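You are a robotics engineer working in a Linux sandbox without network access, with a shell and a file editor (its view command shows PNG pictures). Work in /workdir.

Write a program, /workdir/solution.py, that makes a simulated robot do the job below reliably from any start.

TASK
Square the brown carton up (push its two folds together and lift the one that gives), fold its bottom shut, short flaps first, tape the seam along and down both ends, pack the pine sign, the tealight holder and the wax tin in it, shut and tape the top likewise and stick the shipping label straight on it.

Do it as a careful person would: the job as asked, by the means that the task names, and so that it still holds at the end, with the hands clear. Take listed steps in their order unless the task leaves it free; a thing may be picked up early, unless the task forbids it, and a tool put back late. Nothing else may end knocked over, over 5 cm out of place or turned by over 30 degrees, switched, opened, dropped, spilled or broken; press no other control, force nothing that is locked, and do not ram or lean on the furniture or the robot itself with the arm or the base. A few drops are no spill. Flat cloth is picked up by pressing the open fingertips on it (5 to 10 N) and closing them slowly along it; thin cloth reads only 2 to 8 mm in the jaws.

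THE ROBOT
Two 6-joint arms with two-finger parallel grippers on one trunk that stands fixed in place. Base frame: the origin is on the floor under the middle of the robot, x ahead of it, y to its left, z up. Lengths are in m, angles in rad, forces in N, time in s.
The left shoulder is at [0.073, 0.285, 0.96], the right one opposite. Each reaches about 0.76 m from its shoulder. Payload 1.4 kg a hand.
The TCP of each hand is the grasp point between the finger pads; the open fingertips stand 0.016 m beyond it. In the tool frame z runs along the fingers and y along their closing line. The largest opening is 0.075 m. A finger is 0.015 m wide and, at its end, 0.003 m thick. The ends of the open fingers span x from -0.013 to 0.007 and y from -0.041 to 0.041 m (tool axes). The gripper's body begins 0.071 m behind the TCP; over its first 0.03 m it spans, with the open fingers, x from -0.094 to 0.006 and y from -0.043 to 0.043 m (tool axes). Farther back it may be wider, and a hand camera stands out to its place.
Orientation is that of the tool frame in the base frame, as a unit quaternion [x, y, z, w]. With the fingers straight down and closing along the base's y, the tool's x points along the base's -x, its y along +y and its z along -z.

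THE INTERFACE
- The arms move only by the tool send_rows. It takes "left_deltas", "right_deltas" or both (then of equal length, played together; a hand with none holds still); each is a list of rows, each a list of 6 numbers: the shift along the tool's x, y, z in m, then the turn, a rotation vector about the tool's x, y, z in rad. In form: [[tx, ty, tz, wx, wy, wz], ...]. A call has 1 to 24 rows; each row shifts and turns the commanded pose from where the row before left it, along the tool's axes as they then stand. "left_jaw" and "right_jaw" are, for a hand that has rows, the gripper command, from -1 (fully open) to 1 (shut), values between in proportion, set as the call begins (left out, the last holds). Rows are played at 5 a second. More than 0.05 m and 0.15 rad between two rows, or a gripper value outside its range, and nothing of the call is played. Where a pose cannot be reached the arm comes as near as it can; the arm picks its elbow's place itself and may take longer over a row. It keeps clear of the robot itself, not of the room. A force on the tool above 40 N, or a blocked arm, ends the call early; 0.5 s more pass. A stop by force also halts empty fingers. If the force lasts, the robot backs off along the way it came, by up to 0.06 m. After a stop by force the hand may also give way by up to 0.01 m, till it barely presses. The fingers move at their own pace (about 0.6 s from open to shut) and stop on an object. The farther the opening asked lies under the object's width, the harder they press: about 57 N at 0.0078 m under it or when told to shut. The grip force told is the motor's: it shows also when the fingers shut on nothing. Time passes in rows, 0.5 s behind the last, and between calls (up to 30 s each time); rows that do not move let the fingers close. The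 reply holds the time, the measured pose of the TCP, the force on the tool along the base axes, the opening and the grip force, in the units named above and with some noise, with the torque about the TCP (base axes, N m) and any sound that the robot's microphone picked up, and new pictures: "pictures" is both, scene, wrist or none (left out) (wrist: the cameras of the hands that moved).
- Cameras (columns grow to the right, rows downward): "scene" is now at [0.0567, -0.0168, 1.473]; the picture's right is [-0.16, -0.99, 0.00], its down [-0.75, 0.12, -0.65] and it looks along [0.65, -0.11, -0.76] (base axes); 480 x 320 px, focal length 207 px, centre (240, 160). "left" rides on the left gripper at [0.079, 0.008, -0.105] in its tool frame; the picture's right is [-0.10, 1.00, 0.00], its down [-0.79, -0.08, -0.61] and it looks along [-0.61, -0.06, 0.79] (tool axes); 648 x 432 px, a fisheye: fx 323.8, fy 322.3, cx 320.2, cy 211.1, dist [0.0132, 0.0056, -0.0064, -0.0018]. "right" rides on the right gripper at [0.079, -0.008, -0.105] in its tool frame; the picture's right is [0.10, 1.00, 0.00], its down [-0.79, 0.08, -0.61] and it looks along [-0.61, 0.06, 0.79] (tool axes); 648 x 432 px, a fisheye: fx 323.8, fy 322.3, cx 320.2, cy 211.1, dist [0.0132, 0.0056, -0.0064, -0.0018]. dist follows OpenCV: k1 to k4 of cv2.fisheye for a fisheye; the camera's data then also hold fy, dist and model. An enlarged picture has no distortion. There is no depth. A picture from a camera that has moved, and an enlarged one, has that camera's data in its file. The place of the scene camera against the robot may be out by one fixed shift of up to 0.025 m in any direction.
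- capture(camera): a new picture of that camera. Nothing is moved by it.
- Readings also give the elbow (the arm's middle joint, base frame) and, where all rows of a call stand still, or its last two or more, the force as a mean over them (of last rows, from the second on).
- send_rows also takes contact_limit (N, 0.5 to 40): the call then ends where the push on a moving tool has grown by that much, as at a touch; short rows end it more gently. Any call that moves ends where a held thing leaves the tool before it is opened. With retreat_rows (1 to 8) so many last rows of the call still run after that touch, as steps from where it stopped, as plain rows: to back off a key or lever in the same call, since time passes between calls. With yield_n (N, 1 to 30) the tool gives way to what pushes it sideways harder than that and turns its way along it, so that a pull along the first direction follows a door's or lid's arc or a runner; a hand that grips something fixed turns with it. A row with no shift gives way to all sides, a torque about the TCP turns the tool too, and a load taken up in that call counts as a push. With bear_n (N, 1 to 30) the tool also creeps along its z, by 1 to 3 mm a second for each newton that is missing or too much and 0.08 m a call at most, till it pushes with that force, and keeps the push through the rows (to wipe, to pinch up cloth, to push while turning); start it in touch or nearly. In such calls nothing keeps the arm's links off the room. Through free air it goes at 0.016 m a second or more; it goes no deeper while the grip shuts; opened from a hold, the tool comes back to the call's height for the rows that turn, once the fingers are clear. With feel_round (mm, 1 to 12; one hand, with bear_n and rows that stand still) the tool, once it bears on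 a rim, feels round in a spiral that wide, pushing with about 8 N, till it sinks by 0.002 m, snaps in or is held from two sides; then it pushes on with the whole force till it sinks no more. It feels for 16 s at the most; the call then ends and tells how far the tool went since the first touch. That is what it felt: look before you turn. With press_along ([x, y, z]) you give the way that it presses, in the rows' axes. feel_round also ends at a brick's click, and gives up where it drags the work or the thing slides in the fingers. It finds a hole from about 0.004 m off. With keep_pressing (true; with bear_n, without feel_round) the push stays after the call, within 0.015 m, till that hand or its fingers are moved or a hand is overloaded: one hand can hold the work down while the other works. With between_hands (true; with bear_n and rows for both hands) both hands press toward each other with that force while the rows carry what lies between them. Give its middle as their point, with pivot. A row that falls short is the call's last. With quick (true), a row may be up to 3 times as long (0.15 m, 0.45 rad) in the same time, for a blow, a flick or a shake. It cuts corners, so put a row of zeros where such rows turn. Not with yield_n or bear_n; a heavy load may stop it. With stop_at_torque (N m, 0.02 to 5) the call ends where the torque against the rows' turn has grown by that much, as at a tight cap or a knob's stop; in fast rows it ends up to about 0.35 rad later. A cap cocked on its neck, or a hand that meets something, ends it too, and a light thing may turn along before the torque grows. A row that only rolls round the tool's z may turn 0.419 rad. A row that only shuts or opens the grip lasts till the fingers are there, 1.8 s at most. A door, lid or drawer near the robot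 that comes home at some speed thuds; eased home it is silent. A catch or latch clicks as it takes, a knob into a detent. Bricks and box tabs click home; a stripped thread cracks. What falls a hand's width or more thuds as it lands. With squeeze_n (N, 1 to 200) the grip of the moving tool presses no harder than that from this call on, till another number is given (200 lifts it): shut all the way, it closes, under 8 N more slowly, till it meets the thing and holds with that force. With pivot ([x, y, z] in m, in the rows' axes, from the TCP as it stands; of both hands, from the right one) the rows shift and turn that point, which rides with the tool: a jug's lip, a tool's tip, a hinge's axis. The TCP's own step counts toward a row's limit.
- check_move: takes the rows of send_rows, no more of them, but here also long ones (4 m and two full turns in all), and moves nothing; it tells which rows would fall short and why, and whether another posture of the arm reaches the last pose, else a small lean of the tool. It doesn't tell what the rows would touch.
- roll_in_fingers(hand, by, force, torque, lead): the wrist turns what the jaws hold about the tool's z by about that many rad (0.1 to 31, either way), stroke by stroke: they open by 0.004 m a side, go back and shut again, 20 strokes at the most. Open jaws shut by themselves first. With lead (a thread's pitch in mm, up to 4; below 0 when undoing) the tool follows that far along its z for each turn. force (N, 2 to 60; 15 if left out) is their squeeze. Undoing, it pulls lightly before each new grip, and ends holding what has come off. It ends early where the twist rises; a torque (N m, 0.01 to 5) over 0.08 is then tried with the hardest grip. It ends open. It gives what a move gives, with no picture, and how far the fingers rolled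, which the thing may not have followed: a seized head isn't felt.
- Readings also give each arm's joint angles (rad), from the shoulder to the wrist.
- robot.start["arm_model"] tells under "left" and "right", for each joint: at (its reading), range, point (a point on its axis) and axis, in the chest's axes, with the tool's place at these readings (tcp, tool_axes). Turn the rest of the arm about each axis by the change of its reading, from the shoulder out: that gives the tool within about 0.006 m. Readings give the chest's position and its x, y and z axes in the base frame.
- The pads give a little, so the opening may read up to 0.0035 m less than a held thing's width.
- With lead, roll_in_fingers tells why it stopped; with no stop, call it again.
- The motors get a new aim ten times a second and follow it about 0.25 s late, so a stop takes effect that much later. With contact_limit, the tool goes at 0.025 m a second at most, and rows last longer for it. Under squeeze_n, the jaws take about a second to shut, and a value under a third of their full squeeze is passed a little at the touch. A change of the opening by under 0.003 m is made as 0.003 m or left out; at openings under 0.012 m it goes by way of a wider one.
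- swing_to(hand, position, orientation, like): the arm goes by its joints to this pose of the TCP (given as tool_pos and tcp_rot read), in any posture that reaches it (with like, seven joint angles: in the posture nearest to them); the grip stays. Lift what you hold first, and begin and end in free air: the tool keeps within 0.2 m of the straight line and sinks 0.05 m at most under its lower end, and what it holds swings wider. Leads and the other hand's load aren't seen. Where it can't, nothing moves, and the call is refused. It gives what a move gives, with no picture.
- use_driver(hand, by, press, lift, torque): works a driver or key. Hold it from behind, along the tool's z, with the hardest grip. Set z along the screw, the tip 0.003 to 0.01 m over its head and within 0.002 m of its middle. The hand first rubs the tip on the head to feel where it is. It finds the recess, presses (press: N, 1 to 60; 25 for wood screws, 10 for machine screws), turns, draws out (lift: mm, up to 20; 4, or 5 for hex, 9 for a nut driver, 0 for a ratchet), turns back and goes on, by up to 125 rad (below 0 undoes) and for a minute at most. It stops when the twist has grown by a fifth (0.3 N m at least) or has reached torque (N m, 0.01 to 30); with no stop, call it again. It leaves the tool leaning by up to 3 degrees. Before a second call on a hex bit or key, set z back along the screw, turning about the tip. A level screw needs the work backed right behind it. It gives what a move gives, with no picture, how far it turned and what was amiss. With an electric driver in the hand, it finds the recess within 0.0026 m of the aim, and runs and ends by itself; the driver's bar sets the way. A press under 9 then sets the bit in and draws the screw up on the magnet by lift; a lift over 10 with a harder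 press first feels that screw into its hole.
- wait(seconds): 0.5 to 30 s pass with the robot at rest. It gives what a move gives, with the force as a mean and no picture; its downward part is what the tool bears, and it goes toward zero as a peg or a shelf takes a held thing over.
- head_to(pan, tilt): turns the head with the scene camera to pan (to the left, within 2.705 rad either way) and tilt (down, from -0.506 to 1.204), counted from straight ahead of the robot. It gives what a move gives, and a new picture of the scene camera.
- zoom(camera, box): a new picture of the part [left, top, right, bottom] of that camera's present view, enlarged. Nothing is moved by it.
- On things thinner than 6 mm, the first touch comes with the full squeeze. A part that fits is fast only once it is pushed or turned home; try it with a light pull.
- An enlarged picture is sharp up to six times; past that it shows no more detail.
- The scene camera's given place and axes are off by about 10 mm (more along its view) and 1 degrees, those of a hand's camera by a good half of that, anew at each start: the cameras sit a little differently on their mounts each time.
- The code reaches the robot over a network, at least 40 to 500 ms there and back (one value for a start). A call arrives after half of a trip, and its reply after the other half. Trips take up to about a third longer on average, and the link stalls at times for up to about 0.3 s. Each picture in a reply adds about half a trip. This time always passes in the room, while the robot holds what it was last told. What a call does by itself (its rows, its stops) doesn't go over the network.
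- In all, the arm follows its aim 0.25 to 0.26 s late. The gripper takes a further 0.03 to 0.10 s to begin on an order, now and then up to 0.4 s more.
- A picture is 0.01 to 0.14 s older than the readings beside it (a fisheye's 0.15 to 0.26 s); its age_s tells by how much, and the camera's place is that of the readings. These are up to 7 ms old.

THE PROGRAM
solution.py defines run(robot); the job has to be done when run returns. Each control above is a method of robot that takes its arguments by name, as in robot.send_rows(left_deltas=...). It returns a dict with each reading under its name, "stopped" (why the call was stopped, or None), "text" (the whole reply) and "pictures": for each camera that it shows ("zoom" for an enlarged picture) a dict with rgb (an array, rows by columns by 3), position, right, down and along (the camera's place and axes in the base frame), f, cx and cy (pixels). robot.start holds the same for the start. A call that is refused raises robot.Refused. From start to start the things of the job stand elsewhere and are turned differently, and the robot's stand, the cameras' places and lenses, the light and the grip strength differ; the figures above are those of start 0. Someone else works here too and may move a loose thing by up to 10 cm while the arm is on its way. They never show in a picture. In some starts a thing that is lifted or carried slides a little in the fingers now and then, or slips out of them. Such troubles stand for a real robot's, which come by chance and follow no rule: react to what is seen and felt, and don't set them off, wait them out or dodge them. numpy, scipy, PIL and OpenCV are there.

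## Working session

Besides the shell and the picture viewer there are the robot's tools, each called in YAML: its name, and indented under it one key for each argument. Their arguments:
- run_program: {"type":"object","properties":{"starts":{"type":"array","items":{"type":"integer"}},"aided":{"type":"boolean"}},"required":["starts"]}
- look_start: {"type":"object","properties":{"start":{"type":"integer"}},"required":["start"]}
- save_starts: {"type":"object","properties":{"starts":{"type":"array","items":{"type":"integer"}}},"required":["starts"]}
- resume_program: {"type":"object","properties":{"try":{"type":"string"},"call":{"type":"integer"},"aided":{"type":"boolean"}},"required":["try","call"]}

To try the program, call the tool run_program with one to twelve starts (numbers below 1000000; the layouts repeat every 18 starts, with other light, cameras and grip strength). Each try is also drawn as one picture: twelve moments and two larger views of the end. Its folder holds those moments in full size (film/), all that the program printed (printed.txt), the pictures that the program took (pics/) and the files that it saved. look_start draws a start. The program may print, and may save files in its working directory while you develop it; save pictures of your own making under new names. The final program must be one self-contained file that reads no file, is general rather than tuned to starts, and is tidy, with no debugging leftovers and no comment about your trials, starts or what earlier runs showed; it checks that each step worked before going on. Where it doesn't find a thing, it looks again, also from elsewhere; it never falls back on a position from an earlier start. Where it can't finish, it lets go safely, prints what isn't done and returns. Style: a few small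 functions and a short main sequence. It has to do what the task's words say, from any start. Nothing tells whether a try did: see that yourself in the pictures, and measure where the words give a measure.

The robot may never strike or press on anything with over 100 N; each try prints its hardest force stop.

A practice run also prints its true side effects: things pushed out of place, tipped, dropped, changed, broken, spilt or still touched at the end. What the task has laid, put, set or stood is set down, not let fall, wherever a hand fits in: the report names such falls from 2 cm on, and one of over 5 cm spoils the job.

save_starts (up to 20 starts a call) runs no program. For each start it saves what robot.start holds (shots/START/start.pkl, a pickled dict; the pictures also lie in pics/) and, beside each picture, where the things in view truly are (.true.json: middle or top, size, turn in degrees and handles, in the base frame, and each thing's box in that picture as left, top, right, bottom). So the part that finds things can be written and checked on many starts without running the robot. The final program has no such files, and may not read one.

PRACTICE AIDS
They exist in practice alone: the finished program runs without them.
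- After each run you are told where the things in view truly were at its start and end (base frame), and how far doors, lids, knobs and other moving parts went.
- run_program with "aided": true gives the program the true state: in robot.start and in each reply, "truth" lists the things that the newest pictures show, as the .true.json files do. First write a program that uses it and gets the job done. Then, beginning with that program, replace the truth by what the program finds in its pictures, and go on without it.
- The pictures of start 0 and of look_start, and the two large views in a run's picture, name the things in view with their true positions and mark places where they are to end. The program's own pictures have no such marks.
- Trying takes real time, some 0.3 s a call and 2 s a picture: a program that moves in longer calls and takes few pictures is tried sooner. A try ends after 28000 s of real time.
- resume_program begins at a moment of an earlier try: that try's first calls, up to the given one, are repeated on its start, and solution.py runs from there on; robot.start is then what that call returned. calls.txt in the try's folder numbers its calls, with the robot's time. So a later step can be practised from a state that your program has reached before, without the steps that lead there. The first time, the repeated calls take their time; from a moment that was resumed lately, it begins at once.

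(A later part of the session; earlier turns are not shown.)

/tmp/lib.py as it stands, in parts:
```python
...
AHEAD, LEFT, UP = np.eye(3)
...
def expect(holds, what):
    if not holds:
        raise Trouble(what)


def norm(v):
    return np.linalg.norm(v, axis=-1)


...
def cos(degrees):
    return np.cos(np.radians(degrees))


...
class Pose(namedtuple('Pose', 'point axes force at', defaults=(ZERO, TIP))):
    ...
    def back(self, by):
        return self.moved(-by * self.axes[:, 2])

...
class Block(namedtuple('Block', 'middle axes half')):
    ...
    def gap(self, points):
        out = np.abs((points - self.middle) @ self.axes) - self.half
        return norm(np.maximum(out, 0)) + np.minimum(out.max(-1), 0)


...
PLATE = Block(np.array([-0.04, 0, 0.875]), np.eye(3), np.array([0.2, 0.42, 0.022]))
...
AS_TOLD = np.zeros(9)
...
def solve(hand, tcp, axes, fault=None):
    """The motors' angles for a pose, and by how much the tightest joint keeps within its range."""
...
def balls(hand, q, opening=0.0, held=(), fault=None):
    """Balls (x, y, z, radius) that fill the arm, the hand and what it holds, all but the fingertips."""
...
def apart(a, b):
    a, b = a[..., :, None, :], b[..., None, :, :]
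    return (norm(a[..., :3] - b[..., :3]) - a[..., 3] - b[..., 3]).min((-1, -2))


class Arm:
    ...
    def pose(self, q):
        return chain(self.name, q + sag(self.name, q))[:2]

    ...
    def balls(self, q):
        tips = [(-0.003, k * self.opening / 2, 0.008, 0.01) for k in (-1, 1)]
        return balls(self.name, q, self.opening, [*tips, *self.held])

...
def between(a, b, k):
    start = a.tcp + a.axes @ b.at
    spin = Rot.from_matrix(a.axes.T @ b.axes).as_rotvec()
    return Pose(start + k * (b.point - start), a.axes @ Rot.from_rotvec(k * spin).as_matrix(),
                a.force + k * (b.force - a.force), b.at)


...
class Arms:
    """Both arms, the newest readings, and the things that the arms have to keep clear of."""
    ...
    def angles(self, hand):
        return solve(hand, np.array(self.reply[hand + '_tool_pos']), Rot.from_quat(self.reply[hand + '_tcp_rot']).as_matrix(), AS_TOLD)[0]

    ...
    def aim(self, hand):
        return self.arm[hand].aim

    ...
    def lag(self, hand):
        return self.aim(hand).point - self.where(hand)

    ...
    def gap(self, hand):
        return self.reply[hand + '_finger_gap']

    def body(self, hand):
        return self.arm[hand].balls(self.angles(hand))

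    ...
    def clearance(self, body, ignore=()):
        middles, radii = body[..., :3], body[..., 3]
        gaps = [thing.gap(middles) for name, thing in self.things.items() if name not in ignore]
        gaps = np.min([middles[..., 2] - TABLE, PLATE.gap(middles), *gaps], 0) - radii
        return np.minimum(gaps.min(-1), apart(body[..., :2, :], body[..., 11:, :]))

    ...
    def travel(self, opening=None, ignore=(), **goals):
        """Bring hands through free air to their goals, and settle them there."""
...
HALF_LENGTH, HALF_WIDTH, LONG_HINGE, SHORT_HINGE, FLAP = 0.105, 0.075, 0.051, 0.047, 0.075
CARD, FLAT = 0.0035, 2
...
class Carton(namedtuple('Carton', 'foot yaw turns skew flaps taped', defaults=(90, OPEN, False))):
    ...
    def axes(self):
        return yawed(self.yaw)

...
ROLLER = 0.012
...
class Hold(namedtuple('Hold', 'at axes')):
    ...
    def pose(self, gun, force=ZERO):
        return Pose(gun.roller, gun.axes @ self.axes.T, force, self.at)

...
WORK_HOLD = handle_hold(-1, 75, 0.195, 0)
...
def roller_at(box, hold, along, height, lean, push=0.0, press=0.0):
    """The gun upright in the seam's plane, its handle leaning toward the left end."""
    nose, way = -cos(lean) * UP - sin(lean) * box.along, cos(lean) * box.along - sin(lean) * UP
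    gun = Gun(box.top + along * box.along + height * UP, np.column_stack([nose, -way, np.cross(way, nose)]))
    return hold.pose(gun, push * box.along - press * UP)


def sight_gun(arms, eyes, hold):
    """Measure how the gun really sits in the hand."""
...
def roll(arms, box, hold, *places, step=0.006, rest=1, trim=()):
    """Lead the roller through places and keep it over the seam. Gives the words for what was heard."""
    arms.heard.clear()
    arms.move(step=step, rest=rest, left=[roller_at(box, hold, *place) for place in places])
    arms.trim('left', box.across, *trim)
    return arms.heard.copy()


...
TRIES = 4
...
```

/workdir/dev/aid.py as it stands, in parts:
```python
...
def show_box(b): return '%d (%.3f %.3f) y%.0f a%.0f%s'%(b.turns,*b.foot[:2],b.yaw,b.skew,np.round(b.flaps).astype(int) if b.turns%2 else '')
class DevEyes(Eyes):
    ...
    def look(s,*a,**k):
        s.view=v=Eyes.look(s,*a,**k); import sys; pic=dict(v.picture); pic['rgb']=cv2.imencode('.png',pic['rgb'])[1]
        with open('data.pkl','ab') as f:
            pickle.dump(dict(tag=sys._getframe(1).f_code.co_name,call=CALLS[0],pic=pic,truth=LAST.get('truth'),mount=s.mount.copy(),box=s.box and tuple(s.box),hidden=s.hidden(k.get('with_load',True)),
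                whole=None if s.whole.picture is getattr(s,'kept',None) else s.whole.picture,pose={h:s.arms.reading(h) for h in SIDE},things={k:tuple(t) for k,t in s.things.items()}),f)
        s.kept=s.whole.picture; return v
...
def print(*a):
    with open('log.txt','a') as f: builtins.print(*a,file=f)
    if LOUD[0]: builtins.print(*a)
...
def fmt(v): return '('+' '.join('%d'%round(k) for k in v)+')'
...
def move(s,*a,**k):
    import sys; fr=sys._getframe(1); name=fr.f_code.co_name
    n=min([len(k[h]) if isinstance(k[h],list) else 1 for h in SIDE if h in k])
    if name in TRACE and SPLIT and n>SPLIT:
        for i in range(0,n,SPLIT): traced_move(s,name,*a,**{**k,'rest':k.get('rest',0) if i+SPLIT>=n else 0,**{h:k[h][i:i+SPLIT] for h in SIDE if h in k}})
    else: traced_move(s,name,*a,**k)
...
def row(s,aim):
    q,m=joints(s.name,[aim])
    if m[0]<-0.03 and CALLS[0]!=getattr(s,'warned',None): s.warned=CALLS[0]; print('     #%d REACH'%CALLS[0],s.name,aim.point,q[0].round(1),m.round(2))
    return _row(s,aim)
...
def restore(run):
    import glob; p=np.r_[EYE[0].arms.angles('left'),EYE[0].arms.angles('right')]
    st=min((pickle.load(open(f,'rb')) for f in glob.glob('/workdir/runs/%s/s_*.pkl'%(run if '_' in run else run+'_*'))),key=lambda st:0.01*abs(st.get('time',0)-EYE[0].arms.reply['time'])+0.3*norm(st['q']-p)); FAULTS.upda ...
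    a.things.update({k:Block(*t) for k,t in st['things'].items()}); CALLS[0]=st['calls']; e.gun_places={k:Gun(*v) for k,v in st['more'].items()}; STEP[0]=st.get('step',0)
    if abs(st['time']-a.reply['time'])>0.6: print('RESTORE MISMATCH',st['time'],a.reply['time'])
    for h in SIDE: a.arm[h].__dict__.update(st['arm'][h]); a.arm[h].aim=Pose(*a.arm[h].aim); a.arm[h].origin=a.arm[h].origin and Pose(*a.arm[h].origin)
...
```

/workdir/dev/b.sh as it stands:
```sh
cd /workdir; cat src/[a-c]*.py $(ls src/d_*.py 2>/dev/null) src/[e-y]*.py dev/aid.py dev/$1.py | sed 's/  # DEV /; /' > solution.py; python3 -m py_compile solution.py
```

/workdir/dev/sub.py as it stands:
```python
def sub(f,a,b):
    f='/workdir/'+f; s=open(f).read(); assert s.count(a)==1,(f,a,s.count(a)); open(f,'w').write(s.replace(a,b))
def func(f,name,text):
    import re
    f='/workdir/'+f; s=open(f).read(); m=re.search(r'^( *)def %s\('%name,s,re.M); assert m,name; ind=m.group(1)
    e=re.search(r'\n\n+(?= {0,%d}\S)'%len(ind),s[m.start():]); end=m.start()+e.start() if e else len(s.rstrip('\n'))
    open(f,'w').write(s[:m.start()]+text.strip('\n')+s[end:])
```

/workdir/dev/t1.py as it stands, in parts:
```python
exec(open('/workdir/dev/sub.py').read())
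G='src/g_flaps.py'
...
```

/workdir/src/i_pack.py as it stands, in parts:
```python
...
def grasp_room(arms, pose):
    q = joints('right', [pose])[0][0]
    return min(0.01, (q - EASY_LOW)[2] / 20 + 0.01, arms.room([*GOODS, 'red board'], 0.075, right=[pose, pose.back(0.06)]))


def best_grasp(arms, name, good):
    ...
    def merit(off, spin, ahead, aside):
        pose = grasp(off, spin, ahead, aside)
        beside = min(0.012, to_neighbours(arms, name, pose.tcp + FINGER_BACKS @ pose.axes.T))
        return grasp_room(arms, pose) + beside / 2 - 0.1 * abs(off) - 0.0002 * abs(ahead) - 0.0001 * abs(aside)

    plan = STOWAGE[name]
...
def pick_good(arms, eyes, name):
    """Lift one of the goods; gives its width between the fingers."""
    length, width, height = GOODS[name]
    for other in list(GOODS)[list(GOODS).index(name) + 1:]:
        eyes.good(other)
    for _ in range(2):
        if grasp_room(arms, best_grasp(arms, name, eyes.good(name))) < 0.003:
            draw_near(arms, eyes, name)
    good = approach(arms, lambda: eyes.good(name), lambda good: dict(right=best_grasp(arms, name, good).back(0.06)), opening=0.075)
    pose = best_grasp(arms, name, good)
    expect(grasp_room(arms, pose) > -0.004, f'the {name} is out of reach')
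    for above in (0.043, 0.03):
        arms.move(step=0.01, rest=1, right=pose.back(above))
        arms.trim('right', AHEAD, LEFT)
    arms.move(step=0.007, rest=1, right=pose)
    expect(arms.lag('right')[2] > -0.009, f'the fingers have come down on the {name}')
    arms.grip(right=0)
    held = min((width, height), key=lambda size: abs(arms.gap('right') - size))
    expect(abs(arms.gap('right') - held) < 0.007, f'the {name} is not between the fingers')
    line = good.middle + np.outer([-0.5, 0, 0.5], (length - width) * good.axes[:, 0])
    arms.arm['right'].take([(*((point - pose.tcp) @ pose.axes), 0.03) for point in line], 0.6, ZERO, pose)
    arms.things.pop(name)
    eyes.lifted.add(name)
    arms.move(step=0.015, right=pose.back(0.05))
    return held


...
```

resume_program:
  try: "217_start310"
  call: 481
  aided: true

```text
start 310: the program ran to its end; ended at 1812 s after 443 calls; force stops 1, the hardest at 40 N; side effects: none; picture: runs/218_start310/film.png
truly, at the start (base frame, m): pine sign middle [0.517, -0.491, 0.764], turned -33.0 degrees; brown carton inside top [0.453, -0.12, 0.818], turned -94.0 degrees; tealight holder middle [0.49, -0.618, 0.775], turned -39.0 degrees; wax tin middle [0.409, -0.562, 0.769], turned -35.0 degrees; shipping label middle [0.588, 0.34, 0.83], turned -95.0 degrees; brown carton left bottom flap middle [0.415, -0.087, 0.748], turned to 0.0 degrees (shut 90.0, open 0.0); brown carton front bottom flap middle [0.409, -0.117, 0.742], turned to 0.0 degrees (shut 90.0, open 0.0); brown carton left wall middle [0.499, -0.093, 0.748], turned to 2.0 degrees (shut 90.0, open 0.0); brown carton back bottom flap middle [0.399, -0.266, 0.751], turned to 0.0 degrees (shut 90.0, open 0.0); red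 work board middle [0.477, -0.548, 0.747], turned -35.0 degrees; red tape gun middle [0.504, 0.207, 0.784], turned -5.0 degrees; brown carton left top flap middle [0.584, -0.099, 0.748], turned to 0.0 degrees (shut 90.0, open 0.0); brown carton back wall middle [0.487, -0.272, 0.751], turned to 178.0 degrees (shut 90.0, open 0.0); black work board middle [0.516, 0.274, 0.747], turned -95.0 degrees
truly, at the end (base frame, m): brown carton middle [0.519, -0.023, 0.792], turned -99.0 degrees; shipping label middle [0.42, -0.03, 0.845], turned 170.0 degrees; red work board middle [0.477, -0.548, 0.747], turned -35.0 degrees; black work board middle [0.517, 0.274, 0.747], turned -95.0 degrees
truly, parts that move: brown carton left bottom flap turns from 90 (shut) to 0 (open) degrees: 0 at the start, -43.2 to 172 on the way, 89.7 at the end; brown carton front bottom flap turns from 90 (shut) to 0 (open) degrees: 0 at the start, -0.7 to 90.4 on the way, 90 at the end; brown carton left wall turns from 90 (shut) to 0 (open) degrees: 2 at the start, 2 to 135 on the way, 87.5 at the end; brown carton back bottom flap turns from 90 (shut) to 0 (open) degrees: 0 at the start, -11.4 to 90.4 on the way, 90 at the end; brown carton left top flap turns from 90 (shut) to 0 (open) degrees: 0 at the start, -68.6 to 172 on the way, 93.8 at the end; brown carton back wall turns from 90 (shut) to 0 (open) degrees: 178 at the start, 45 to 178 on the way, 92.5 at the end; brown carton back top flap turns from 90 (shut) to 0 (open) degrees: 0 at the start, -0.5 to 90.4 on the way, 90 at the end; brown carton right top flap turns from 90 (shut) to 0 (open) degrees: -26.3 at the start, -26.9 to 162.1 on the way, 91 at the end
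2 BOX 3 (0.442 -0.021) y-9 a90[90 90 90 90] TRUE 3 (0.443 -0.014) y-9 a88[90 90 94 91]
1668 #843 > peel_label
label [ 0.587  0.334 -5.212]
label [ 0.588  0.334 -5.464]
label [ 0.587  0.334 -5.444]
label [ 0.588  0.334 -5.895]
1680 #851 pinched (0 -1 -2) gap 0.0128
1682 #852 pinched (3 -1 6) gap 0.0055
Trouble laying the label on: the arm was stopped: stopped in row 2 (left hand): the force on the tool passed its limit at 40 N (the readings are from after the stop); the commanded pose is now the measured one
#853 T put_label>peel_label>play>play: the arm was stopped: stopped in row 2 (left hand): the force on the tool passed its limit at 40 N (the reading
1683 #854 > let_go
     #856 REACH right [ 0.224 -0.503  1.034] [-0.9  0.2  1.4  1.6  0.   0. ] [-0.08]
label [ 0.596  0.333 -5.895]
1695 #867 > peel_label
label [ 0.596  0.333 -6.115]
label [ 0.595  0.333 -6.21 ]
label [ 0.596  0.333 -6.102]
label [ 0.595  0.333 -6.277]
1712 #875 pinched (-2 -2 -2) gap 0.013
1714 #876 pinched (0 0 3) gap 0.0059
1715 #877 pinched (-4 0 -6) gap 0.0
1719 #879 > lay_label
1719 #880 BOX 3 (0.442 -0.021) y-9 a90[90 90 90 90] TRUE 3 (0.443 -0.014) y-9 a88[90 90 94 90]
1724 #882 BOX 3 (0.443 -0.021) y-9 a90[90 90 90 90] TRUE 3 (0.443 -0.014) y-9 a88[90 90 94 91] Q 0.83 0.16 0.62
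1724 #883 BOX 3 (0.443 -0.021) y-9 a90[90 90 90 90] TRUE 3 (0.443 -0.014) y-9 a88[90 90 94 91]
held label [  0.402  -0.002 -97.227   0.944   0.063  34.394  17.788] {'name': 'shipping label', 'centre': [0.405, -0.038, 0.89], 'size': [0.076, 0.114, 0.0], 'yaw': 172.0, 'tilt': 47, 'foot_top_z': [0.85, 0.93]}
1727 #885 off [ 0.013  0.009 -0.017] askew -1.6
held label [  0.42    0.008 -98.237   0.947   0.376  34.639  17.79 ] {'name': 'shipping label', 'centre': [0.423, -0.028, 0.893], 'size': [0.076, 0.114, 0.0], 'yaw': 171.0, 'tilt': 48, 'foot_top_z': [0.852, 0.934]}
1729 #887 off [-0.004 -0.001 -0.02 ] askew -0.6
1753 #895 STEP 16 rubbing the label on
1753 #896 BOX 3 (0.442 -0.021) y-9 a90[90 90 90 90] TRUE 3 (0.442 -0.013) y-9 a88[90 90 94 90]
1763 #900 BOX 3 (0.442 -0.021) y-9 a90[90 90 90 90] TRUE 3 (0.442 -0.013) y-9 a88[90 90 94 90]
1777 #908 BOX 3 (0.442 -0.021) y-9 a90[90 90 90 90] TRUE 3 (0.442 -0.013) y-9 a88[90 90 94 91]
1788 #914 BOX 3 (0.442 -0.021) y-9 a90[90 90 90 90] TRUE 3 (0.442 -0.013) y-9 a88[90 90 94 91]
stuck [  8. -19.] -1.2 {'name': 'shipping label', 'centre': [0.42, -0.03, 0.845], 'size': [0.076, 0.114, 0.0], 'yaw': 170.0, 'tilt': 0, 'foot_top_z': [0.845, 0.845]}
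DONE to step 16 #923
```

```bash
cd /workdir; grep -v "heard\|^label\|down .* held" runs/218_start310/log.txt | cut -c1-170 | head -75
```

```text
 978 #481 > let_go
     #482 REACH left [0.217 0.504 1.035] [0.9 0.1 1.5 1.6 0.  0.1] [-0.04]
     #483 REACH right [ 0.482 -0.257  1.033] [ 0.1  0.7  0.7  1.6  0.2 -0.4] [-0.05]
 989 #490 BOX 3 (0.443 -0.078) y0 a90[  6  -3 -24 -22] ?
 989 #491 gun err [-0. -9.  0.] tilt 0
 989 #491 STEP 9 packing the pine sign
1003 #500 > tow
1018 #506 BOX 3 (0.444 -0.078) y0 a90[  4  -3 -24 -23] TRUE 3 (0.444 -0.072) y-2 a87[  1  -1 -26 -26]
1025 #510 BOX 3 (0.444 0.011) y2 a90[  4  -3 -24 -23] Q 0.99 0.16 0.95
1029 #513 BOX 3 (0.436 0.024) y-0 a90[  4  -3 -24 -23] TRUE 3 (0.433 0.028) y-3 a88[  1  -1 -26 -26]
1043 #522 > pick_good
     #534 REACH right [ 0.487 -0.537  0.845] [-0.5  1.3  0.2  1.6  0.  -0.4] [-0.07]
1064 #535 > tow
1066 #537 BOX 3 (0.433 0.021) y-2 a90[  5  -2 -28 -24] ?
1075 #541 BOX 3 (0.432 0.020) y-2 a90[  5  -2 -28 -24] TRUE 3 (0.433 0.026) y-3 a87[  1  -1 -26 -27]
1082 #545 BOX 3 (0.445 -0.081) y2 a90[  5  -2 -28 -24] TRUE 3 (0.445 -0.075) y1 a87[  1  -1 -26 -27]
1094 #549 > stow_good
1100 #552 BOX 3 (0.445 -0.082) y2 a90[  5  -2 -28 -24] TRUE 3 (0.445 -0.075) y1 a87[  1  -1 -26 -27]
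1109 #555 set (-3 -2 -11)
[('pine', '(2 8 17)', 180), ('teal', '(45 -536 35)', 0), ('wax ', '(-36 -480 29)', 0)]
1123 #560 STEP 10 packing the tealight holder
1123 #560 > pick_good
     #566 REACH right [ 0.484 -0.62   0.835] [-0.6  0.9  1.1  1.1  0.  -2.2] [-0.11]
     #567 right hand  row 19 (row 19: joint 6 at its end (1 is at the shoulder); short by 0.003 m and 0.122 rad)
     #567 REACH right [ 0.485 -0.621  0.826] [-0.7  0.9  1.2  1.   0.   2.5] [-0.42]
     #568 right hand  row 1 (row 1: joint 6 at its end (1 is at the shoulder); short by 0.003 m and 0.14 rad)
     #569 right hand  row 1 (row 1: joint 6 at its end (1 is at the shoulder); short by 0.025 m and 0.017 rad)
Trouble packing the tealight holder: the arm was stopped: out of reach
#569 T pack>pick_good>play>play: the arm was stopped: out of reach
1138 #570 > let_go
1154 #581 BOX 3 (0.444 -0.081) y3 a90[  9  -3 -23 -23] ?
1154 #582 gun err [ 0. -9.  0.] tilt 0
1154 #582 > pick_good
1174 #593 > stow_good
Trouble packing the tealight holder: the arm was stopped: stopped in row 6 (right hand): the held thing left the tool; the commanded pose is now the measured one
#595 T pack>stow_good>approach>travel>play>play: the arm was stopped: stopped in row 6 (right hand): the held thing left the tool; the commanded pose is now th
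1177 #596 > let_go
1189 #607 gun err [ 0. -9.  0.] tilt 0
1189 #608 > pick_good
1214 #620 > stow_good
1220 #623 BOX 3 (0.444 -0.081) y3 a90[  9  -3 -23 -24] TRUE 3 (0.445 -0.075) y1 a87[  1  -1 -26 -27]
1229 #626 set (-3 -2 -19)
[('pine', '(4 8 17)', 180), ('teal', '(-54 4 29)', 90), ('wax ', '(-35 -481 29)', 0)]
1243 #631 STEP 11 packing the wax tin
1243 #631 > pick_good
1257 #641 > stow_good
1265 #645 BOX 3 (0.443 -0.080) y4 a90[  9  -3 -23 -24] TRUE 3 (0.444 -0.074) y2 a88[  1  -2 -26 -27]
1273 #648 set (-2 -1 -8)
[('pine', '(5 7 17)', 180), ('teal', '(-52 2 30)', 90), ('wax ', '(45 4 32)', 40)]
1288 #653 STEP 12 folding the short top flaps
1288 #654 BOX 3 (0.444 -0.080) y4 a90[  4  -3 -24 -23] ?
1298 #658 BOX 3 (0.444 -0.080) y4 a90[  4  -3 -24 -23] TRUE 3 (0.445 -0.074) y2 a88[  1  -1 -26 -27]
1319 #669 BOX 3 (0.443 -0.079) y1 a90[ 4 -3 90 98] TRUE 3 (0.444 -0.073) y-0 a88[ 0 -1 94 89]
1319 #669 STEP 13 shutting and taping the top
1319 #670 BOX 3 (0.443 -0.079) y1 a90[ 4 -3 90 95] TRUE 3 (0.444 -0.073) y-0 a88[ 0 -1 94 89]
1319 #670 > shut_long_flaps
1319 #671 BOX 3 (0.443 -0.079) y1 a90[ 4 -3 90 95] TRUE 3 (0.444 -0.073) y-0 a88[ 0 -1 94 89]
1319 #671 > tow
1339 #678 BOX 3 (0.443 -0.079) y1 a90[ 4 -3 90 96] TRUE 3 (0.444 -0.073) y-0 a88[ 0 -1 94 89]
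1345 #682 BOX 3 (0.446 -0.028) y-28 a90[ 4 -3 90 96] TRUE 3 (0.446 -0.023) y-29 a87[ 0  0 94 89]
1347 #684 BOX 3 (0.446 -0.023) y-31 a90[ 4 -3 90 96] TRUE 3 (0.446 -0.018) y-33 a87[ 0  0 94 89]
1351 #687 BOX 3 (0.447 -0.023) y-31 a90[ 3  3 96 87] TRUE 3 (0.446 -0.018) y-33 a87[ 0  0 94 89]
1351 #687 > crease_long_flap
1351 #688 BOX 3 (0.447 -0.023) y-31 a90[ 3  3 96 87] TRUE 3 (0.446 -0.018) y-33 a87[ 0  0 94 89]
1360 #691 BOX 3 (0.447 -0.023) y-31 a90[ 3  3 96 87] TRUE 3 (0.446 -0.018) y-33 a87[ 0  0 94 89]
1372 #698 BOX 3 (0.448 -0.024) y-33 a90[54  9 92 85] TRUE 3 (0.449 -0.019) y-35 a87[48 10 94 89]
1372 #698 > crease_long_flap
1372 #699 BOX 3 (0.448 -0.024) y-33 a90[54  9 92 85] TRUE 3 (0.449 -0.019) y-35 a87[48 10 94 89]
1378 #701 BOX 3 (0.447 -0.024) y-33 a90[54  9 92 85] TRUE 3 (0.449 -0.019) y-35 a87[48 10 94 89]
1388 #707 BOX 3 (0.445 -0.023) y-36 a90[55 47 96 83] TRUE 3 (0.445 -0.018) y-37 a87[48 47 94 89]
1397 #710 BOX 3 (0.445 -0.024) y-36 a90[55 47 96 83] TRUE 3 (0.446 -0.019) y-37 a87[48 47 94 89]
1400 #712 BOX 3 (0.445 -0.024) y-36 a90[55 47 96 83] TRUE 3 (0.446 -0.018) y-37 a87[48 47 94 89]
1407 #717 BOX 3 (0.445 -0.025) y-36 a90[89 91 90 90] TRUE 3 (0.446 -0.018) y-37 a87[90 90 94 90]
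1407 #717 > pick_gun
1412 #720 gun err [ 0. -9.  0.] tilt 0
```

```bash
cd /workdir; cat src/j_label.py; cat runs/218_start310/defl.txt | awk '$1>840 && $1<880'
```

```text
# ---------------------------------------------------------------- the label

BITE = 0.021


def label_pinch(point, way, pitch):
    """The jaws one above the other at the label's end; way is level and runs along the label."""
    return Pose(point, frame(cos(pitch) * way - sin(pitch) * UP, np.cross(way, UP)))


def label_place(box, side):
    """On one of the long flaps, beside the seam."""
    return box.top + 0.03 * side * box.across


def laying(box, side, angle, lift=0.0):
    """The left hand, with the label's free end at its place and the label rising from there by angle."""
    end = label_place(box, side) - LABEL[0] / 2 * box.along
    return label_pinch(end + (LABEL[0] - BITE) * (cos(angle) * box.along + sin(angle) * UP) + lift * UP, -box.along, 35)


def laying_side(arms, box):
    """The flap on which the left hand can lay the label, and the room that it has there."""
    def room(side):
        return min(0.015, arms.room(['carton'], 0.012, left=[laying(box, side, *how) for how in ((42, 0.035), (25, 0), (8, 0))]))

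    side, = best(room, (-1, 1))
    return side, room(side)


def peel_label(arms, eyes):
    """Pinch the end that hangs over the feeder, and peel the label off backward and up."""
    def pinch(label, ahead=0.0, up=0.0):
        return label_pinch(label.middle + label.axes @ [depth + ahead - LABEL[0] / 2, 0, up], label.axes[:, 0], pitch)

    arms.arm['left'].take()
    pushed_in = (eyes.label().middle - eyes.fed_label.middle) @ eyes.fed_label.axes[:, 0]
    depth = np.clip(0.017 - pushed_in, 0.002, 0.013) if pushed_in < 0.03 else 0.013
    pitch = np.interp(eyes.label().middle[0], [0.41, 0.48], [48, 36])
    label = approach(arms, eyes.label, lambda label: dict(left=pinch(label).back(0.05)), opening=0.04)
    arms.move(step=0.008, rest=1, left=pinch(label).back(0.025))
    arms.trim('left')
    arms.move(step=0.006, rest=2, left=pinch(label))
    for _ in range(4):
        if norm(arms.lag('left') @ label.axes[:, ::2]) < 0.0035:
            break
        arms.trim('left', 0.7 * label.axes[:, 0], 0.7 * UP)
        arms.move(rest=2, left=pinch(label))
    for opening, ahead, up in ((0.013, 0, 0), (0.0065, 0.002, 0.005), (0, 0.007, 0.013)):
        arms.move(rest=3, opening=opening, left=pinch(label, ahead, up))  # DEV log(arms, 'pinched %s gap %s' % (fmt(1000 * arms.lag('left')), arms.gap('left')))
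    if arms.gap('left') > 0.001:
        arms.grip(left=0.03)
        raise Trouble('more than the label is between the fingers')
    arms.move(step=0.008, left=pinch(label, -0.022, 0.04))
    arms.move(step=0.015, left=pinch(label, -0.04, 0.15))
    arms.arm['left'].take([(k * 0.025, -0.025, 0.07, 0.035) for k in (-1, 1)])


def lay_label(arms, eyes, side):
    """Line the hanging label up with the carton, touch down with its free end and lay it down from there."""
    held = box = approach(arms, eyes.carton_place, lambda box: dict(left=laying(box, side, 42, 0.04)))
    for _ in range(4):
        arms.move(step=0.01, rest=3, left=laying(held, side, 42, 0.025))
        end, yaw = eyes.held_label(*arms.reading('left'))
        off, askew = label_place(box, side) - LABEL[0] / 2 * box.along - end, wrap(box.yaw - 90 - yaw)  # DEV log(arms, 'off %s askew %.1f' % (off, askew))
        if norm(off[:2]) < 0.006 and abs(askew) < 1.5:
            break
        turned = held._replace(yaw=held.yaw + askew)
        held = turned._replace(foot=held.foot + (off + laying(held, side, 90).point - laying(turned, side, 90).point) * [1, 1, 0])
    arms.arm['left'].take()
    arms.move(step=0.006, rest=1, left=laying(held, side, 42, 0.022 + off[2]))
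    held = held._replace(foot=held.foot + box.along * (box.along @ (box.foot - held.foot)))
    arms.move(step=0.006, rest=2, left=[laying(held, side, angle) for angle in (30, 18, 8)])


def release_label(arms, box, side):
    """Hold the label down with the right fingers while the left ones let go."""
    def finger(*how):
        return on_seam('right', box, -0.035, 0.03 * side, *how)

    pinch = arms.aim('left')
    arms.travel(right=finger(0, 0.025), opening=0)
    arms.move(step=0.008, rest=1, right=[finger(), finger(8)])
    arms.grip(left=0.012)
    arms.move(step=0.006, left=[pinch.moved(0.03 * box.along + 0.003 * UP), pinch.moved(0.06 * box.along + 0.03 * UP)])
    arms.move(step=0.012, right=[finger(), finger(0, 0.03)])


def put_label(arms, eyes):
    """Turn the carton so that the label can be laid, and bring the label from its feeder, unless it is in the hand already."""
    if eyes.label_waits():
        if laying_side(arms, eyes.carton())[1] < 0.012:
            slide(arms, eyes, eyes.site, -8)
            arms.park()
        peel_label(arms, eyes)
    eyes.label_side = laying_side(arms, eyes.box)[0]
    lay_label(arms, eyes, eyes.label_side)
    release_label(arms, eyes.box, eyes.label_side)


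def rub_label(arms, eyes):
    """Stroke the label on while the left hand holds the carton, and see that it is straight."""
    def finger(along, *how):
        return on_seam('right', box, along, 0.03 * eyes.label_side, *how)

    def holder(*how):
        return on_seam('left', box, 0.085, -0.02 * eyes.label_side, *how)

    box = eyes.carton()
    arms.travel(left=holder(0, 0.03), right=finger(-0.04, 0, 0.03), opening=0)
    arms.move(step=0.008, rest=1, left=[holder(), holder(13)])
    for opening in (0, 0.048, 0.024):
        arms.move(opening=opening, right=finger(-0.04, 0, 0.02))
        box = eyes.carton()
        arms.reach(right=finger(0.05, 0, 0.014))
        arms.move(step=0.008, rest=1, right=[finger(0.05), finger(0.05, 7)])
        arms.move(step=0.015, rest=1, right=finger(-0.058, 7))
        arms.move(step=0.012, right=[finger(-0.055), finger(-0.05, 0, 0.02)])
    arms.withdraw(*SIDE)
    arms.park()
    expect(abs(eyes.stuck_label(label_place(eyes.carton(), eyes.label_side))) < 8, 'the label is not straight')
```

```bash
cd /workdir; grep -B6 -A1 "^Trouble.*out of reach" runs/217_start323/log.txt | cut -c1-170; python3 - <<'E'
exec(open('/workdir/dev/sub.py').read())
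sub('src/i_pack.py','''    expect(grasp_room(arms, pose) > -0.004, f'the {name} is out of reach')
''','''    expect(grasp_room(arms, pose) > -0.004, f'the {name} is out of reach')
    if pose.axes[:, 1] @ arms.aim('right').axes[:, 1] < cos(25):
        arms.travel(right=pose.back(0.06))
''')
sub('src/i_pack.py','''        return grasp_room(arms, pose) + beside / 2 - 0.1 * abs(off) - 0.0002 * abs(ahead) - 0.0001 * abs(aside)
''','''        as_now = pose.axes[:, 1] @ arms.aim('right').axes[:, 1]
        return grasp_room(arms, pose) + beside / 2 - 0.1 * abs(off) - 0.0002 * abs(ahead) - 0.0001 * abs(aside) + 0.0002 * as_now
''')
E
```

```text
 688 #362 STEP 9 packing the pine sign
 688 #362 > pick_good
     #372 REACH right [ 0.447 -0.439  0.818] [-0.3  0.6  1.7  0.9  0.  -2.2] [-0.12]
     #373 right hand  row 15 (row 15: joint 6 at its end (1 is at the shoulder); short by 0.003 m and 0.122 rad)
     #374 right hand  row 1 (row 1: joint 6 at its end (1 is at the shoulder); short by 0.003 m and 0.14 rad)
     #375 right hand  row 1 (row 1: joint 6 at its end (1 is at the shoulder); short by 0.029 m and 0.0 rad)
Trouble packing the pine sign: the arm was stopped: out of reach
#375 T pack>pick_good>play>play: the arm was stopped: out of reach
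--
 722 #387 > pick_good
     #394 REACH right [ 0.442 -0.438  0.815] [-0.4  0.6  1.8  0.8  0.   2.2] [-0.1]
     #395 right hand  row 21 (row 21: joint 6 at its end (1 is at the shoulder); short by 0.003 m and 0.122 rad)
     #395 REACH right [ 0.442 -0.438  0.808] [-0.3  0.5  1.8  0.8  0.  -2.7] [-0.69]
     #396 right hand  row 1 (row 1: joint 6 at its end (1 is at the shoulder); short by 0.004 m and 0.14 rad)
     #397 right hand  row 1 (row 1: joint 6 at its end (1 is at the shoulder); short by 0.031 m and 0.0 rad)
Trouble packing the pine sign: the arm was stopped: out of reach
#397 T pack>pick_good>play>play: the arm was stopped: out of reach
```

```bash
cd /workdir; cat > dev/m3.py <<'E'
LOUD=[1]; TRACE=set(); SHOW='none'; TRIES=1
_pl=Arms.play
def play2(s,aims,jaws):
    try: return _pl(s,aims[:1],jaws)
    finally:
        q=s.angles('left'); bl=s.body('left'); br=s.body('right'); bel=balls('left',q,0.02,fault=AS_TOLD); ber=balls('right',s.angles('right'),0,fault=AS_TOLD)
        print(' L',fmt(1000*s.aim('left').point),fmt(1000*s.lag('left')),fmt(s.reply['left_force']),q.round(2),(solve('left',*s.arm['left'].command,AS_TOLD)[0]-q).round(3),'apart %.0f %.0f plate %.0f clear %.0f'%(1000*apart(bl,br),1000*apart(bel,ber),1000*(PLATE.gap(bel[:,:3])-bel[:,3]).min(),1000*s.clearance(bl,['carton'])))
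def main(arms,eyes):
    restore('217_start313')
    box=eyes.box; hold=sight_gun(arms,eyes,WORK_HOLD); end,tail=HALF_LENGTH + CARD + ROLLER, 0.055
    print(show_box(box),eyes.site)
    Arms.play=play2
    try: roll(arms,box,hold,(-end - 0.025, 0.04, 25), (-end - 0.025, -tail + 0.003, 12), step=0.025)
    finally:
        im=eyes.look(box.middle+0.1*UP,0.25).picture['rgb']; cv2.imwrite('o_0900.jpg',im[...,::-1])
E
sh dev/b.sh m3
```

```text
(no output)
```

resume_program:
  try: "217_start313"
  call: 549
  aided: true

```text
start 313: the program ran to its end; ended at 1017 s after 9 calls; force stops 0; side effects: tape gun is still touched; order carton front top is still touched; tape gun does not stay where it was left; picture: runs/219_start313/film.png
truly, at the start (base frame, m): pine sign middle [0.495, -0.566, 0.764], turned 175.0 degrees; brown carton inside top [0.409, -0.025, 0.818], turned -86.0 degrees; tealight holder middle [0.461, -0.44, 0.775], turned 169.0 degrees; wax tin middle [0.558, -0.453, 0.769], turned 173.0 degrees; shipping label middle [0.563, 0.333, 0.83], turned -93.0 degrees; brown carton left bottom flap middle [0.367, 0.003, 0.748], turned to 0.0 degrees (shut 90.0, open 0.0); brown carton front bottom flap middle [0.365, -0.028, 0.742], turned to 0.0 degrees (shut 90.0, open 0.0); brown carton left wall middle [0.452, 0.008, 0.748], turned to 2.0 degrees (shut 90.0, open 0.0); brown carton back bottom flap middle [0.375, -0.177, 0.751], turned to 0.0 degrees (shut 90.0, open 0.0); brown carton right bottom flap middle [0.381, -0.207, 0.744], turned to -0.0 degrees (shut 90.0, open 0.0); brown carton left top flap middle [0.537, 0.014, 0.748], turned to 0.0 degrees (shut 90.0, open 0.0); brown carton back wall middle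 [0.464, -0.171, 0.751], turned to 178.0 degrees (shut 90.0, open 0.0); red tape gun middle [0.484, 0.197, 0.784], turned -3.0 degrees; brown carton front top flap middle [0.543, -0.016, 0.742], turned to 0.0 degrees (shut 90.0, open 0.0); red work board middle [0.504, -0.496, 0.747], turned 173.0 degrees; brown carton back top flap middle [0.553, -0.166, 0.751], turned to 0.0 degrees (shut 90.0, open 0.0)
truly, at the end (base frame, m): brown carton middle [0.48, -0.074, 0.792], turned -127.0 degrees; pine sign middle [0.441, -0.05, 0.757], turned -129.0 degrees; brown carton inside top [0.418, -0.028, 0.748], turned -127.0 degrees; tealight holder middle [0.389, -0.013, 0.763], turned -127.0 degrees; wax tin middle [0.446, -0.05, 0.78], turned 158.0 degrees; shipping label middle [0.563, 0.333, 0.83], turned -93.0 degrees; brown carton front top flap middle [0.449, -0.052, 0.843], turned to 90.3 degrees (shut 90.0, open 0.0); brown carton right top flap middle [0.375, -0.085, 0.836], turned to 94.3 degrees (shut 90.0, open 0.0); red tape gun middle [0.324, -0.13, 0.969], turned -146.0 degrees; brown carton back top flap middle [0.385, -0.009, 0.843], turned to 90.4 degrees (shut 90.0, open 0.0); brown carton right wall middle [0.353, -0.116, 0.792], turned to 88.4 degrees (shut 90.0, open 0.0); brown carton left top flap middle [0.459, 0.024, 0.837], turned to 92.5 degrees (shut 90.0, open 0.0); brown carton front bottom flap middle [0.449, -0.052, 0.742], turned to 90.0 degrees (shut 90.0, open 0.0); brown carton back wall middle [0.354, 0.014, 0.792], turned to 91.6 degrees (shut 90.0, open 0.0); brown carton back bottom flap middle [0.385, -0.009, 0.742], turned to 90.0 degrees (shut 90.0, open 0.0); brown carton left bottom flap middle [0.459, 0.024, 0.745], turned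 to 89.7 degrees (shut 90.0, open 0.0)
truly, parts that move: brown carton left bottom flap turns from 90 (shut) to 0 (open) degrees: 0 at the start, -43.9 to 153.7 on the way, 89.7 at the end; brown carton front bottom flap turns from 90 (shut) to 0 (open) degrees: 0 at the start, -1.5 to 90.4 on the way, 90 at the end; brown carton left wall turns from 90 (shut) to 0 (open) degrees: 2 at the start, 2 to 135 on the way, 88.4 at the end; brown carton back bottom flap turns from 90 (shut) to 0 (open) degrees: 0 at the start, -11.9 to 90.5 on the way, 90 at the end; brown carton right bottom flap turns from 90 (shut) to 0 (open) degrees: -0 at the start, -43.8 to 172 on the way, 89.7 at the end; brown carton left top flap turns from 90 (shut) to 0 (open) degrees: 0 at the start, -68.7 to 171.6 on the way, 92.5 at the end; brown carton back wall turns from 90 (shut) to 0 (open) degrees: 178 at the start, 45 to 178 on the way, 91.6 at the end; brown carton front top flap turns from 90 (shut) to 0 (open) degrees: 0 at the start, -5.2 to 90.5 on the way, 90.3 at the end
1008 #550 held gun off [-2. -8. -1.] [-2. -1.  1.] true [-3.  1. -2.]
3 (0.416 -0.036) y-36 a90[90 90 90 90] [ 0.404 -0.03   0.74 ]
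 L (367 -107 894) (-4 -10 -1) (-1 2 -2) [-0.89 -0.05  1.98 -0.2   0.15 -0.33] [-0.002 -0.01  -0.031 -0.108  0.014 -0.047] apart 34 138 plate 126 clear 129
 L (355 -122 892) (-2 -10 -1) (-2 5 -5) [-0.92 -0.03  1.98 -0.21  0.16 -0.37] [-0.001 -0.01  -0.042 -0.116  0.016 -0.048] apart 38 130 plate 127 clear 129
 L (342 -137 889) (0 -11 0) (-4 6 -6) [-0.95 -0.02  1.98 -0.21  0.17 -0.42] [ 0.002 -0.009 -0.051 -0.124  0.013 -0.049] apart 42 123 plate 127 clear 129
 L (330 -153 887) (-2 -12 -1) (-4 7 -6) [-0.97 -0.    1.98 -0.23  0.19 -0.46] [-0.001 -0.007 -0.052 -0.121  0.014 -0.052] apart 44 118 plate 127 clear 129
 L (330 -153 864) (3 -6 -2) (0 0 0) [-1.01  0.04  2.01 -0.29  0.23 -0.44] [ 0.001 -0.013 -0.009 -0.122  0.025 -0.003] apart 44 100 plate 123 clear 129
 L (364 -124 1019) (0 0 0) (0 0 -1) [-1.05  0.09  2.04 -0.3   0.29 -0.39] [ 0. -0.  0.  0. -0.  0.] apart 51 77 plate 92 clear 100
#557 TROUBLE the arm was stopped: stopped in row 1 (left hand): the arm was blocked; the commanded pose is now the measured one
```

View /workdir/runs/219_start313/film.png

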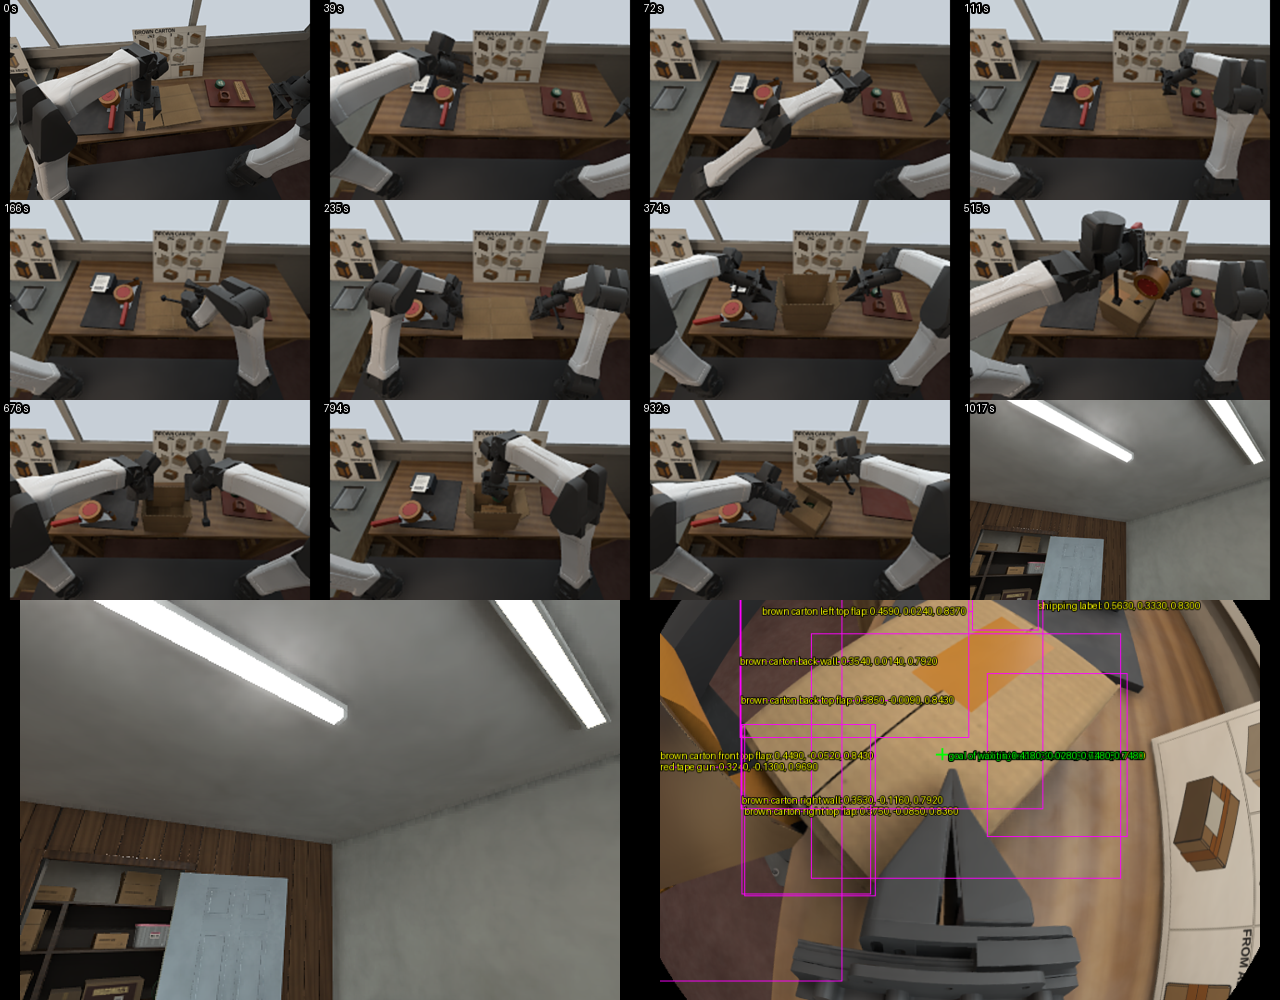

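```bash
cd /workdir; python3 -c "
import cv2
im=cv2.imread('runs/219_start313/o_0900.jpg'); cv2.imwrite('pics/a.png',cv2.resize((255*(im/255)**0.7).astype('uint8'),None,fx=1.6,fy=1.6))"; grep -l "arm was blocked" runs/*/log.txt | tail -12; for f in $(grep -l "arm was blocked" runs/2*/log.txt); do grep -H -A1 "^Trouble.*blocked" $f | grep "#" | cut -c1-120; grep -B9 "^Trouble.*blocked" $f | grep BOX | tail -1 | cut -c1-80; grep "^gauge" $f | cut -c1-200; done
```

```text
runs/147_start3/log.txt
runs/147_start4/log.txt
runs/168_start14/log.txt
runs/169_start14/log.txt
runs/188_start117/log.txt
runs/190_start117/log.txt
runs/200_start122/log.txt
runs/200_start133/log.txt
runs/201_start133/log.txt
runs/211_start133/log.txt
runs/217_start313/log.txt
runs/219_start313/log.txt
runs/200_start122/log.txt-#562 T seal>put_gun>set_down>play>play: the arm was stopped: stopped in row 1 (left hand): the
1037 #547 BOX 3 (0.366 -0.011) y-28 a90[90 90 90 90] TRUE 3 (0.366 -0.013) y-28 
gauge 24 0.99 [[-0.3, -0.5, -0.4, 3.0, 1.3, -3.0], [0.3, -0.4, 0.3, 4.2, 0.5, -3.3]] [[9.0, 16.0, 2.0], [24.0, 16.0, 4.0]]
runs/200_start133/log.txt-#291 T seal>run_strip><genexpr>>take_hold>roll>play>play: the arm was stopped: stopped in row 
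 597 #281 BOX 1 (0.413 -0.045) y-33 a90[90 90 90 90]
gauge 24 0.95 [[-0.5, -0.9, -0.0, 4.3, 0.7, -0.5], [-1.1, -0.8, 0.3, 5.2, 0.9, 0.1]] [[23.0, -12.0, -2.0], [24.0, -8.0, -0.0]]
runs/211_start133/log.txt-#541 T seal>run_strip>go>roll>play>play: the arm was stopped: stopped in row 9 (left hand): th
1142 #535 BOX 3 (0.422 -0.039) y-36 a90[90 90 90 90] TRUE 3 (0.422 -0.031) y-36 
gauge 24 1.13 [[-0.6, -0.5, -0.3, 4.2, 0.9, -0.8], [-1.2, -0.7, 0.4, 5.2, 0.9, 0.1]] [[23.0, -8.0, -1.0], [24.0, -6.0, -1.0]]
runs/217_start313/log.txt-#550 T seal>run_strip>go>roll>play>play: the arm was stopped: stopped in row 9 (left hand): th
 996 #543 BOX 3 (0.416 -0.036) y-36 a90[89 92 90 90]
gauge 23 1.13 [[-0.4, -0.4, -0.0, 4.1, 0.7, -1.1], [-1.2, -0.8, 0.1, 5.4, 0.9, 0.1]] [[23.0, -1.0, 2.0], [24.0, 3.0, -1.0]]
```

View /workdir/pics/a.png

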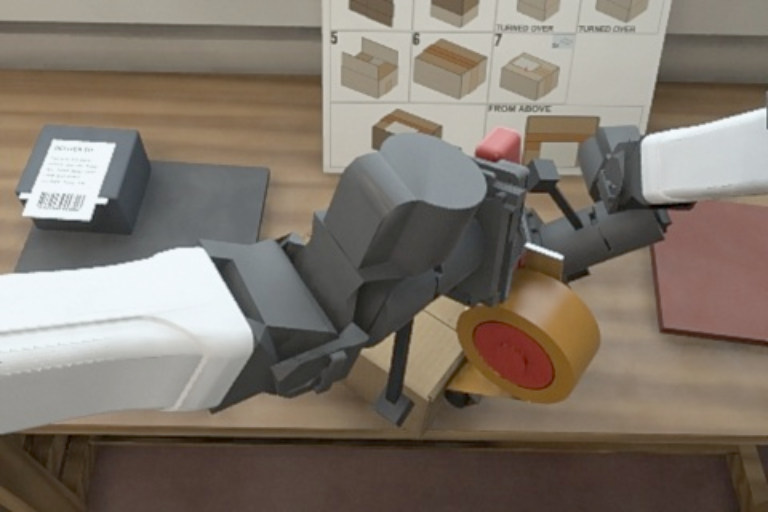

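```bash
cd /workdir; cat > dev/m3.py <<'E'
LOUD=[1]; TRACE=set(); SHOW='none'; TRIES=1
import copy
def main(arms,eyes):
    restore('217_start313')
    box=eyes.box; hold=WORK_HOLD; hold=sight_gun(arms,eyes,WORK_HOLD); end,tail=HALF_LENGTH + CARD + ROLLER, 0.055
    def go(*p): roll(arms,box,hold,*p,step=0.025)
    go((-end - 0.025, 0.04, 25))
    a=copy.deepcopy(arms.arm['left']); A,B=a.aim,roller_at(box,hold,-end - 0.025, -tail + 0.003, 12)
    rows=[a.row(between(A,B,(k+1)/4)) for k in range(4)]
    print(arms.robot.check_move(left_deltas=rows)['text'][:500]); print(np.round(rows,3))
    for k in range(12):
        try: arms.move(step=0.025,left=between(A,B,(k+1)/12))
        except Trouble as e:
            print(e); print([l for l in arms.reply['text'].split('\n') if not l.startswith('truth')][:22]); break
        bel=balls('left',arms.angles('left'),0.02,fault=AS_TOLD); ber=balls('right',arms.angles('right'),0,fault=AS_TOLD); d=norm(bel[:,None,:3]-ber[None,:,:3])-bel[:,None,3]-ber[None,:,3]
        print(k,fmt(1000*arms.lag('left')),arms.angles('left').round(2),np.unravel_index(d.argmin(),d.shape),round(d.min(),3),arms.reply['left_force'],arms.reply['right_force'])
E
sh dev/b.sh m3
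```

```text
(no output)
```

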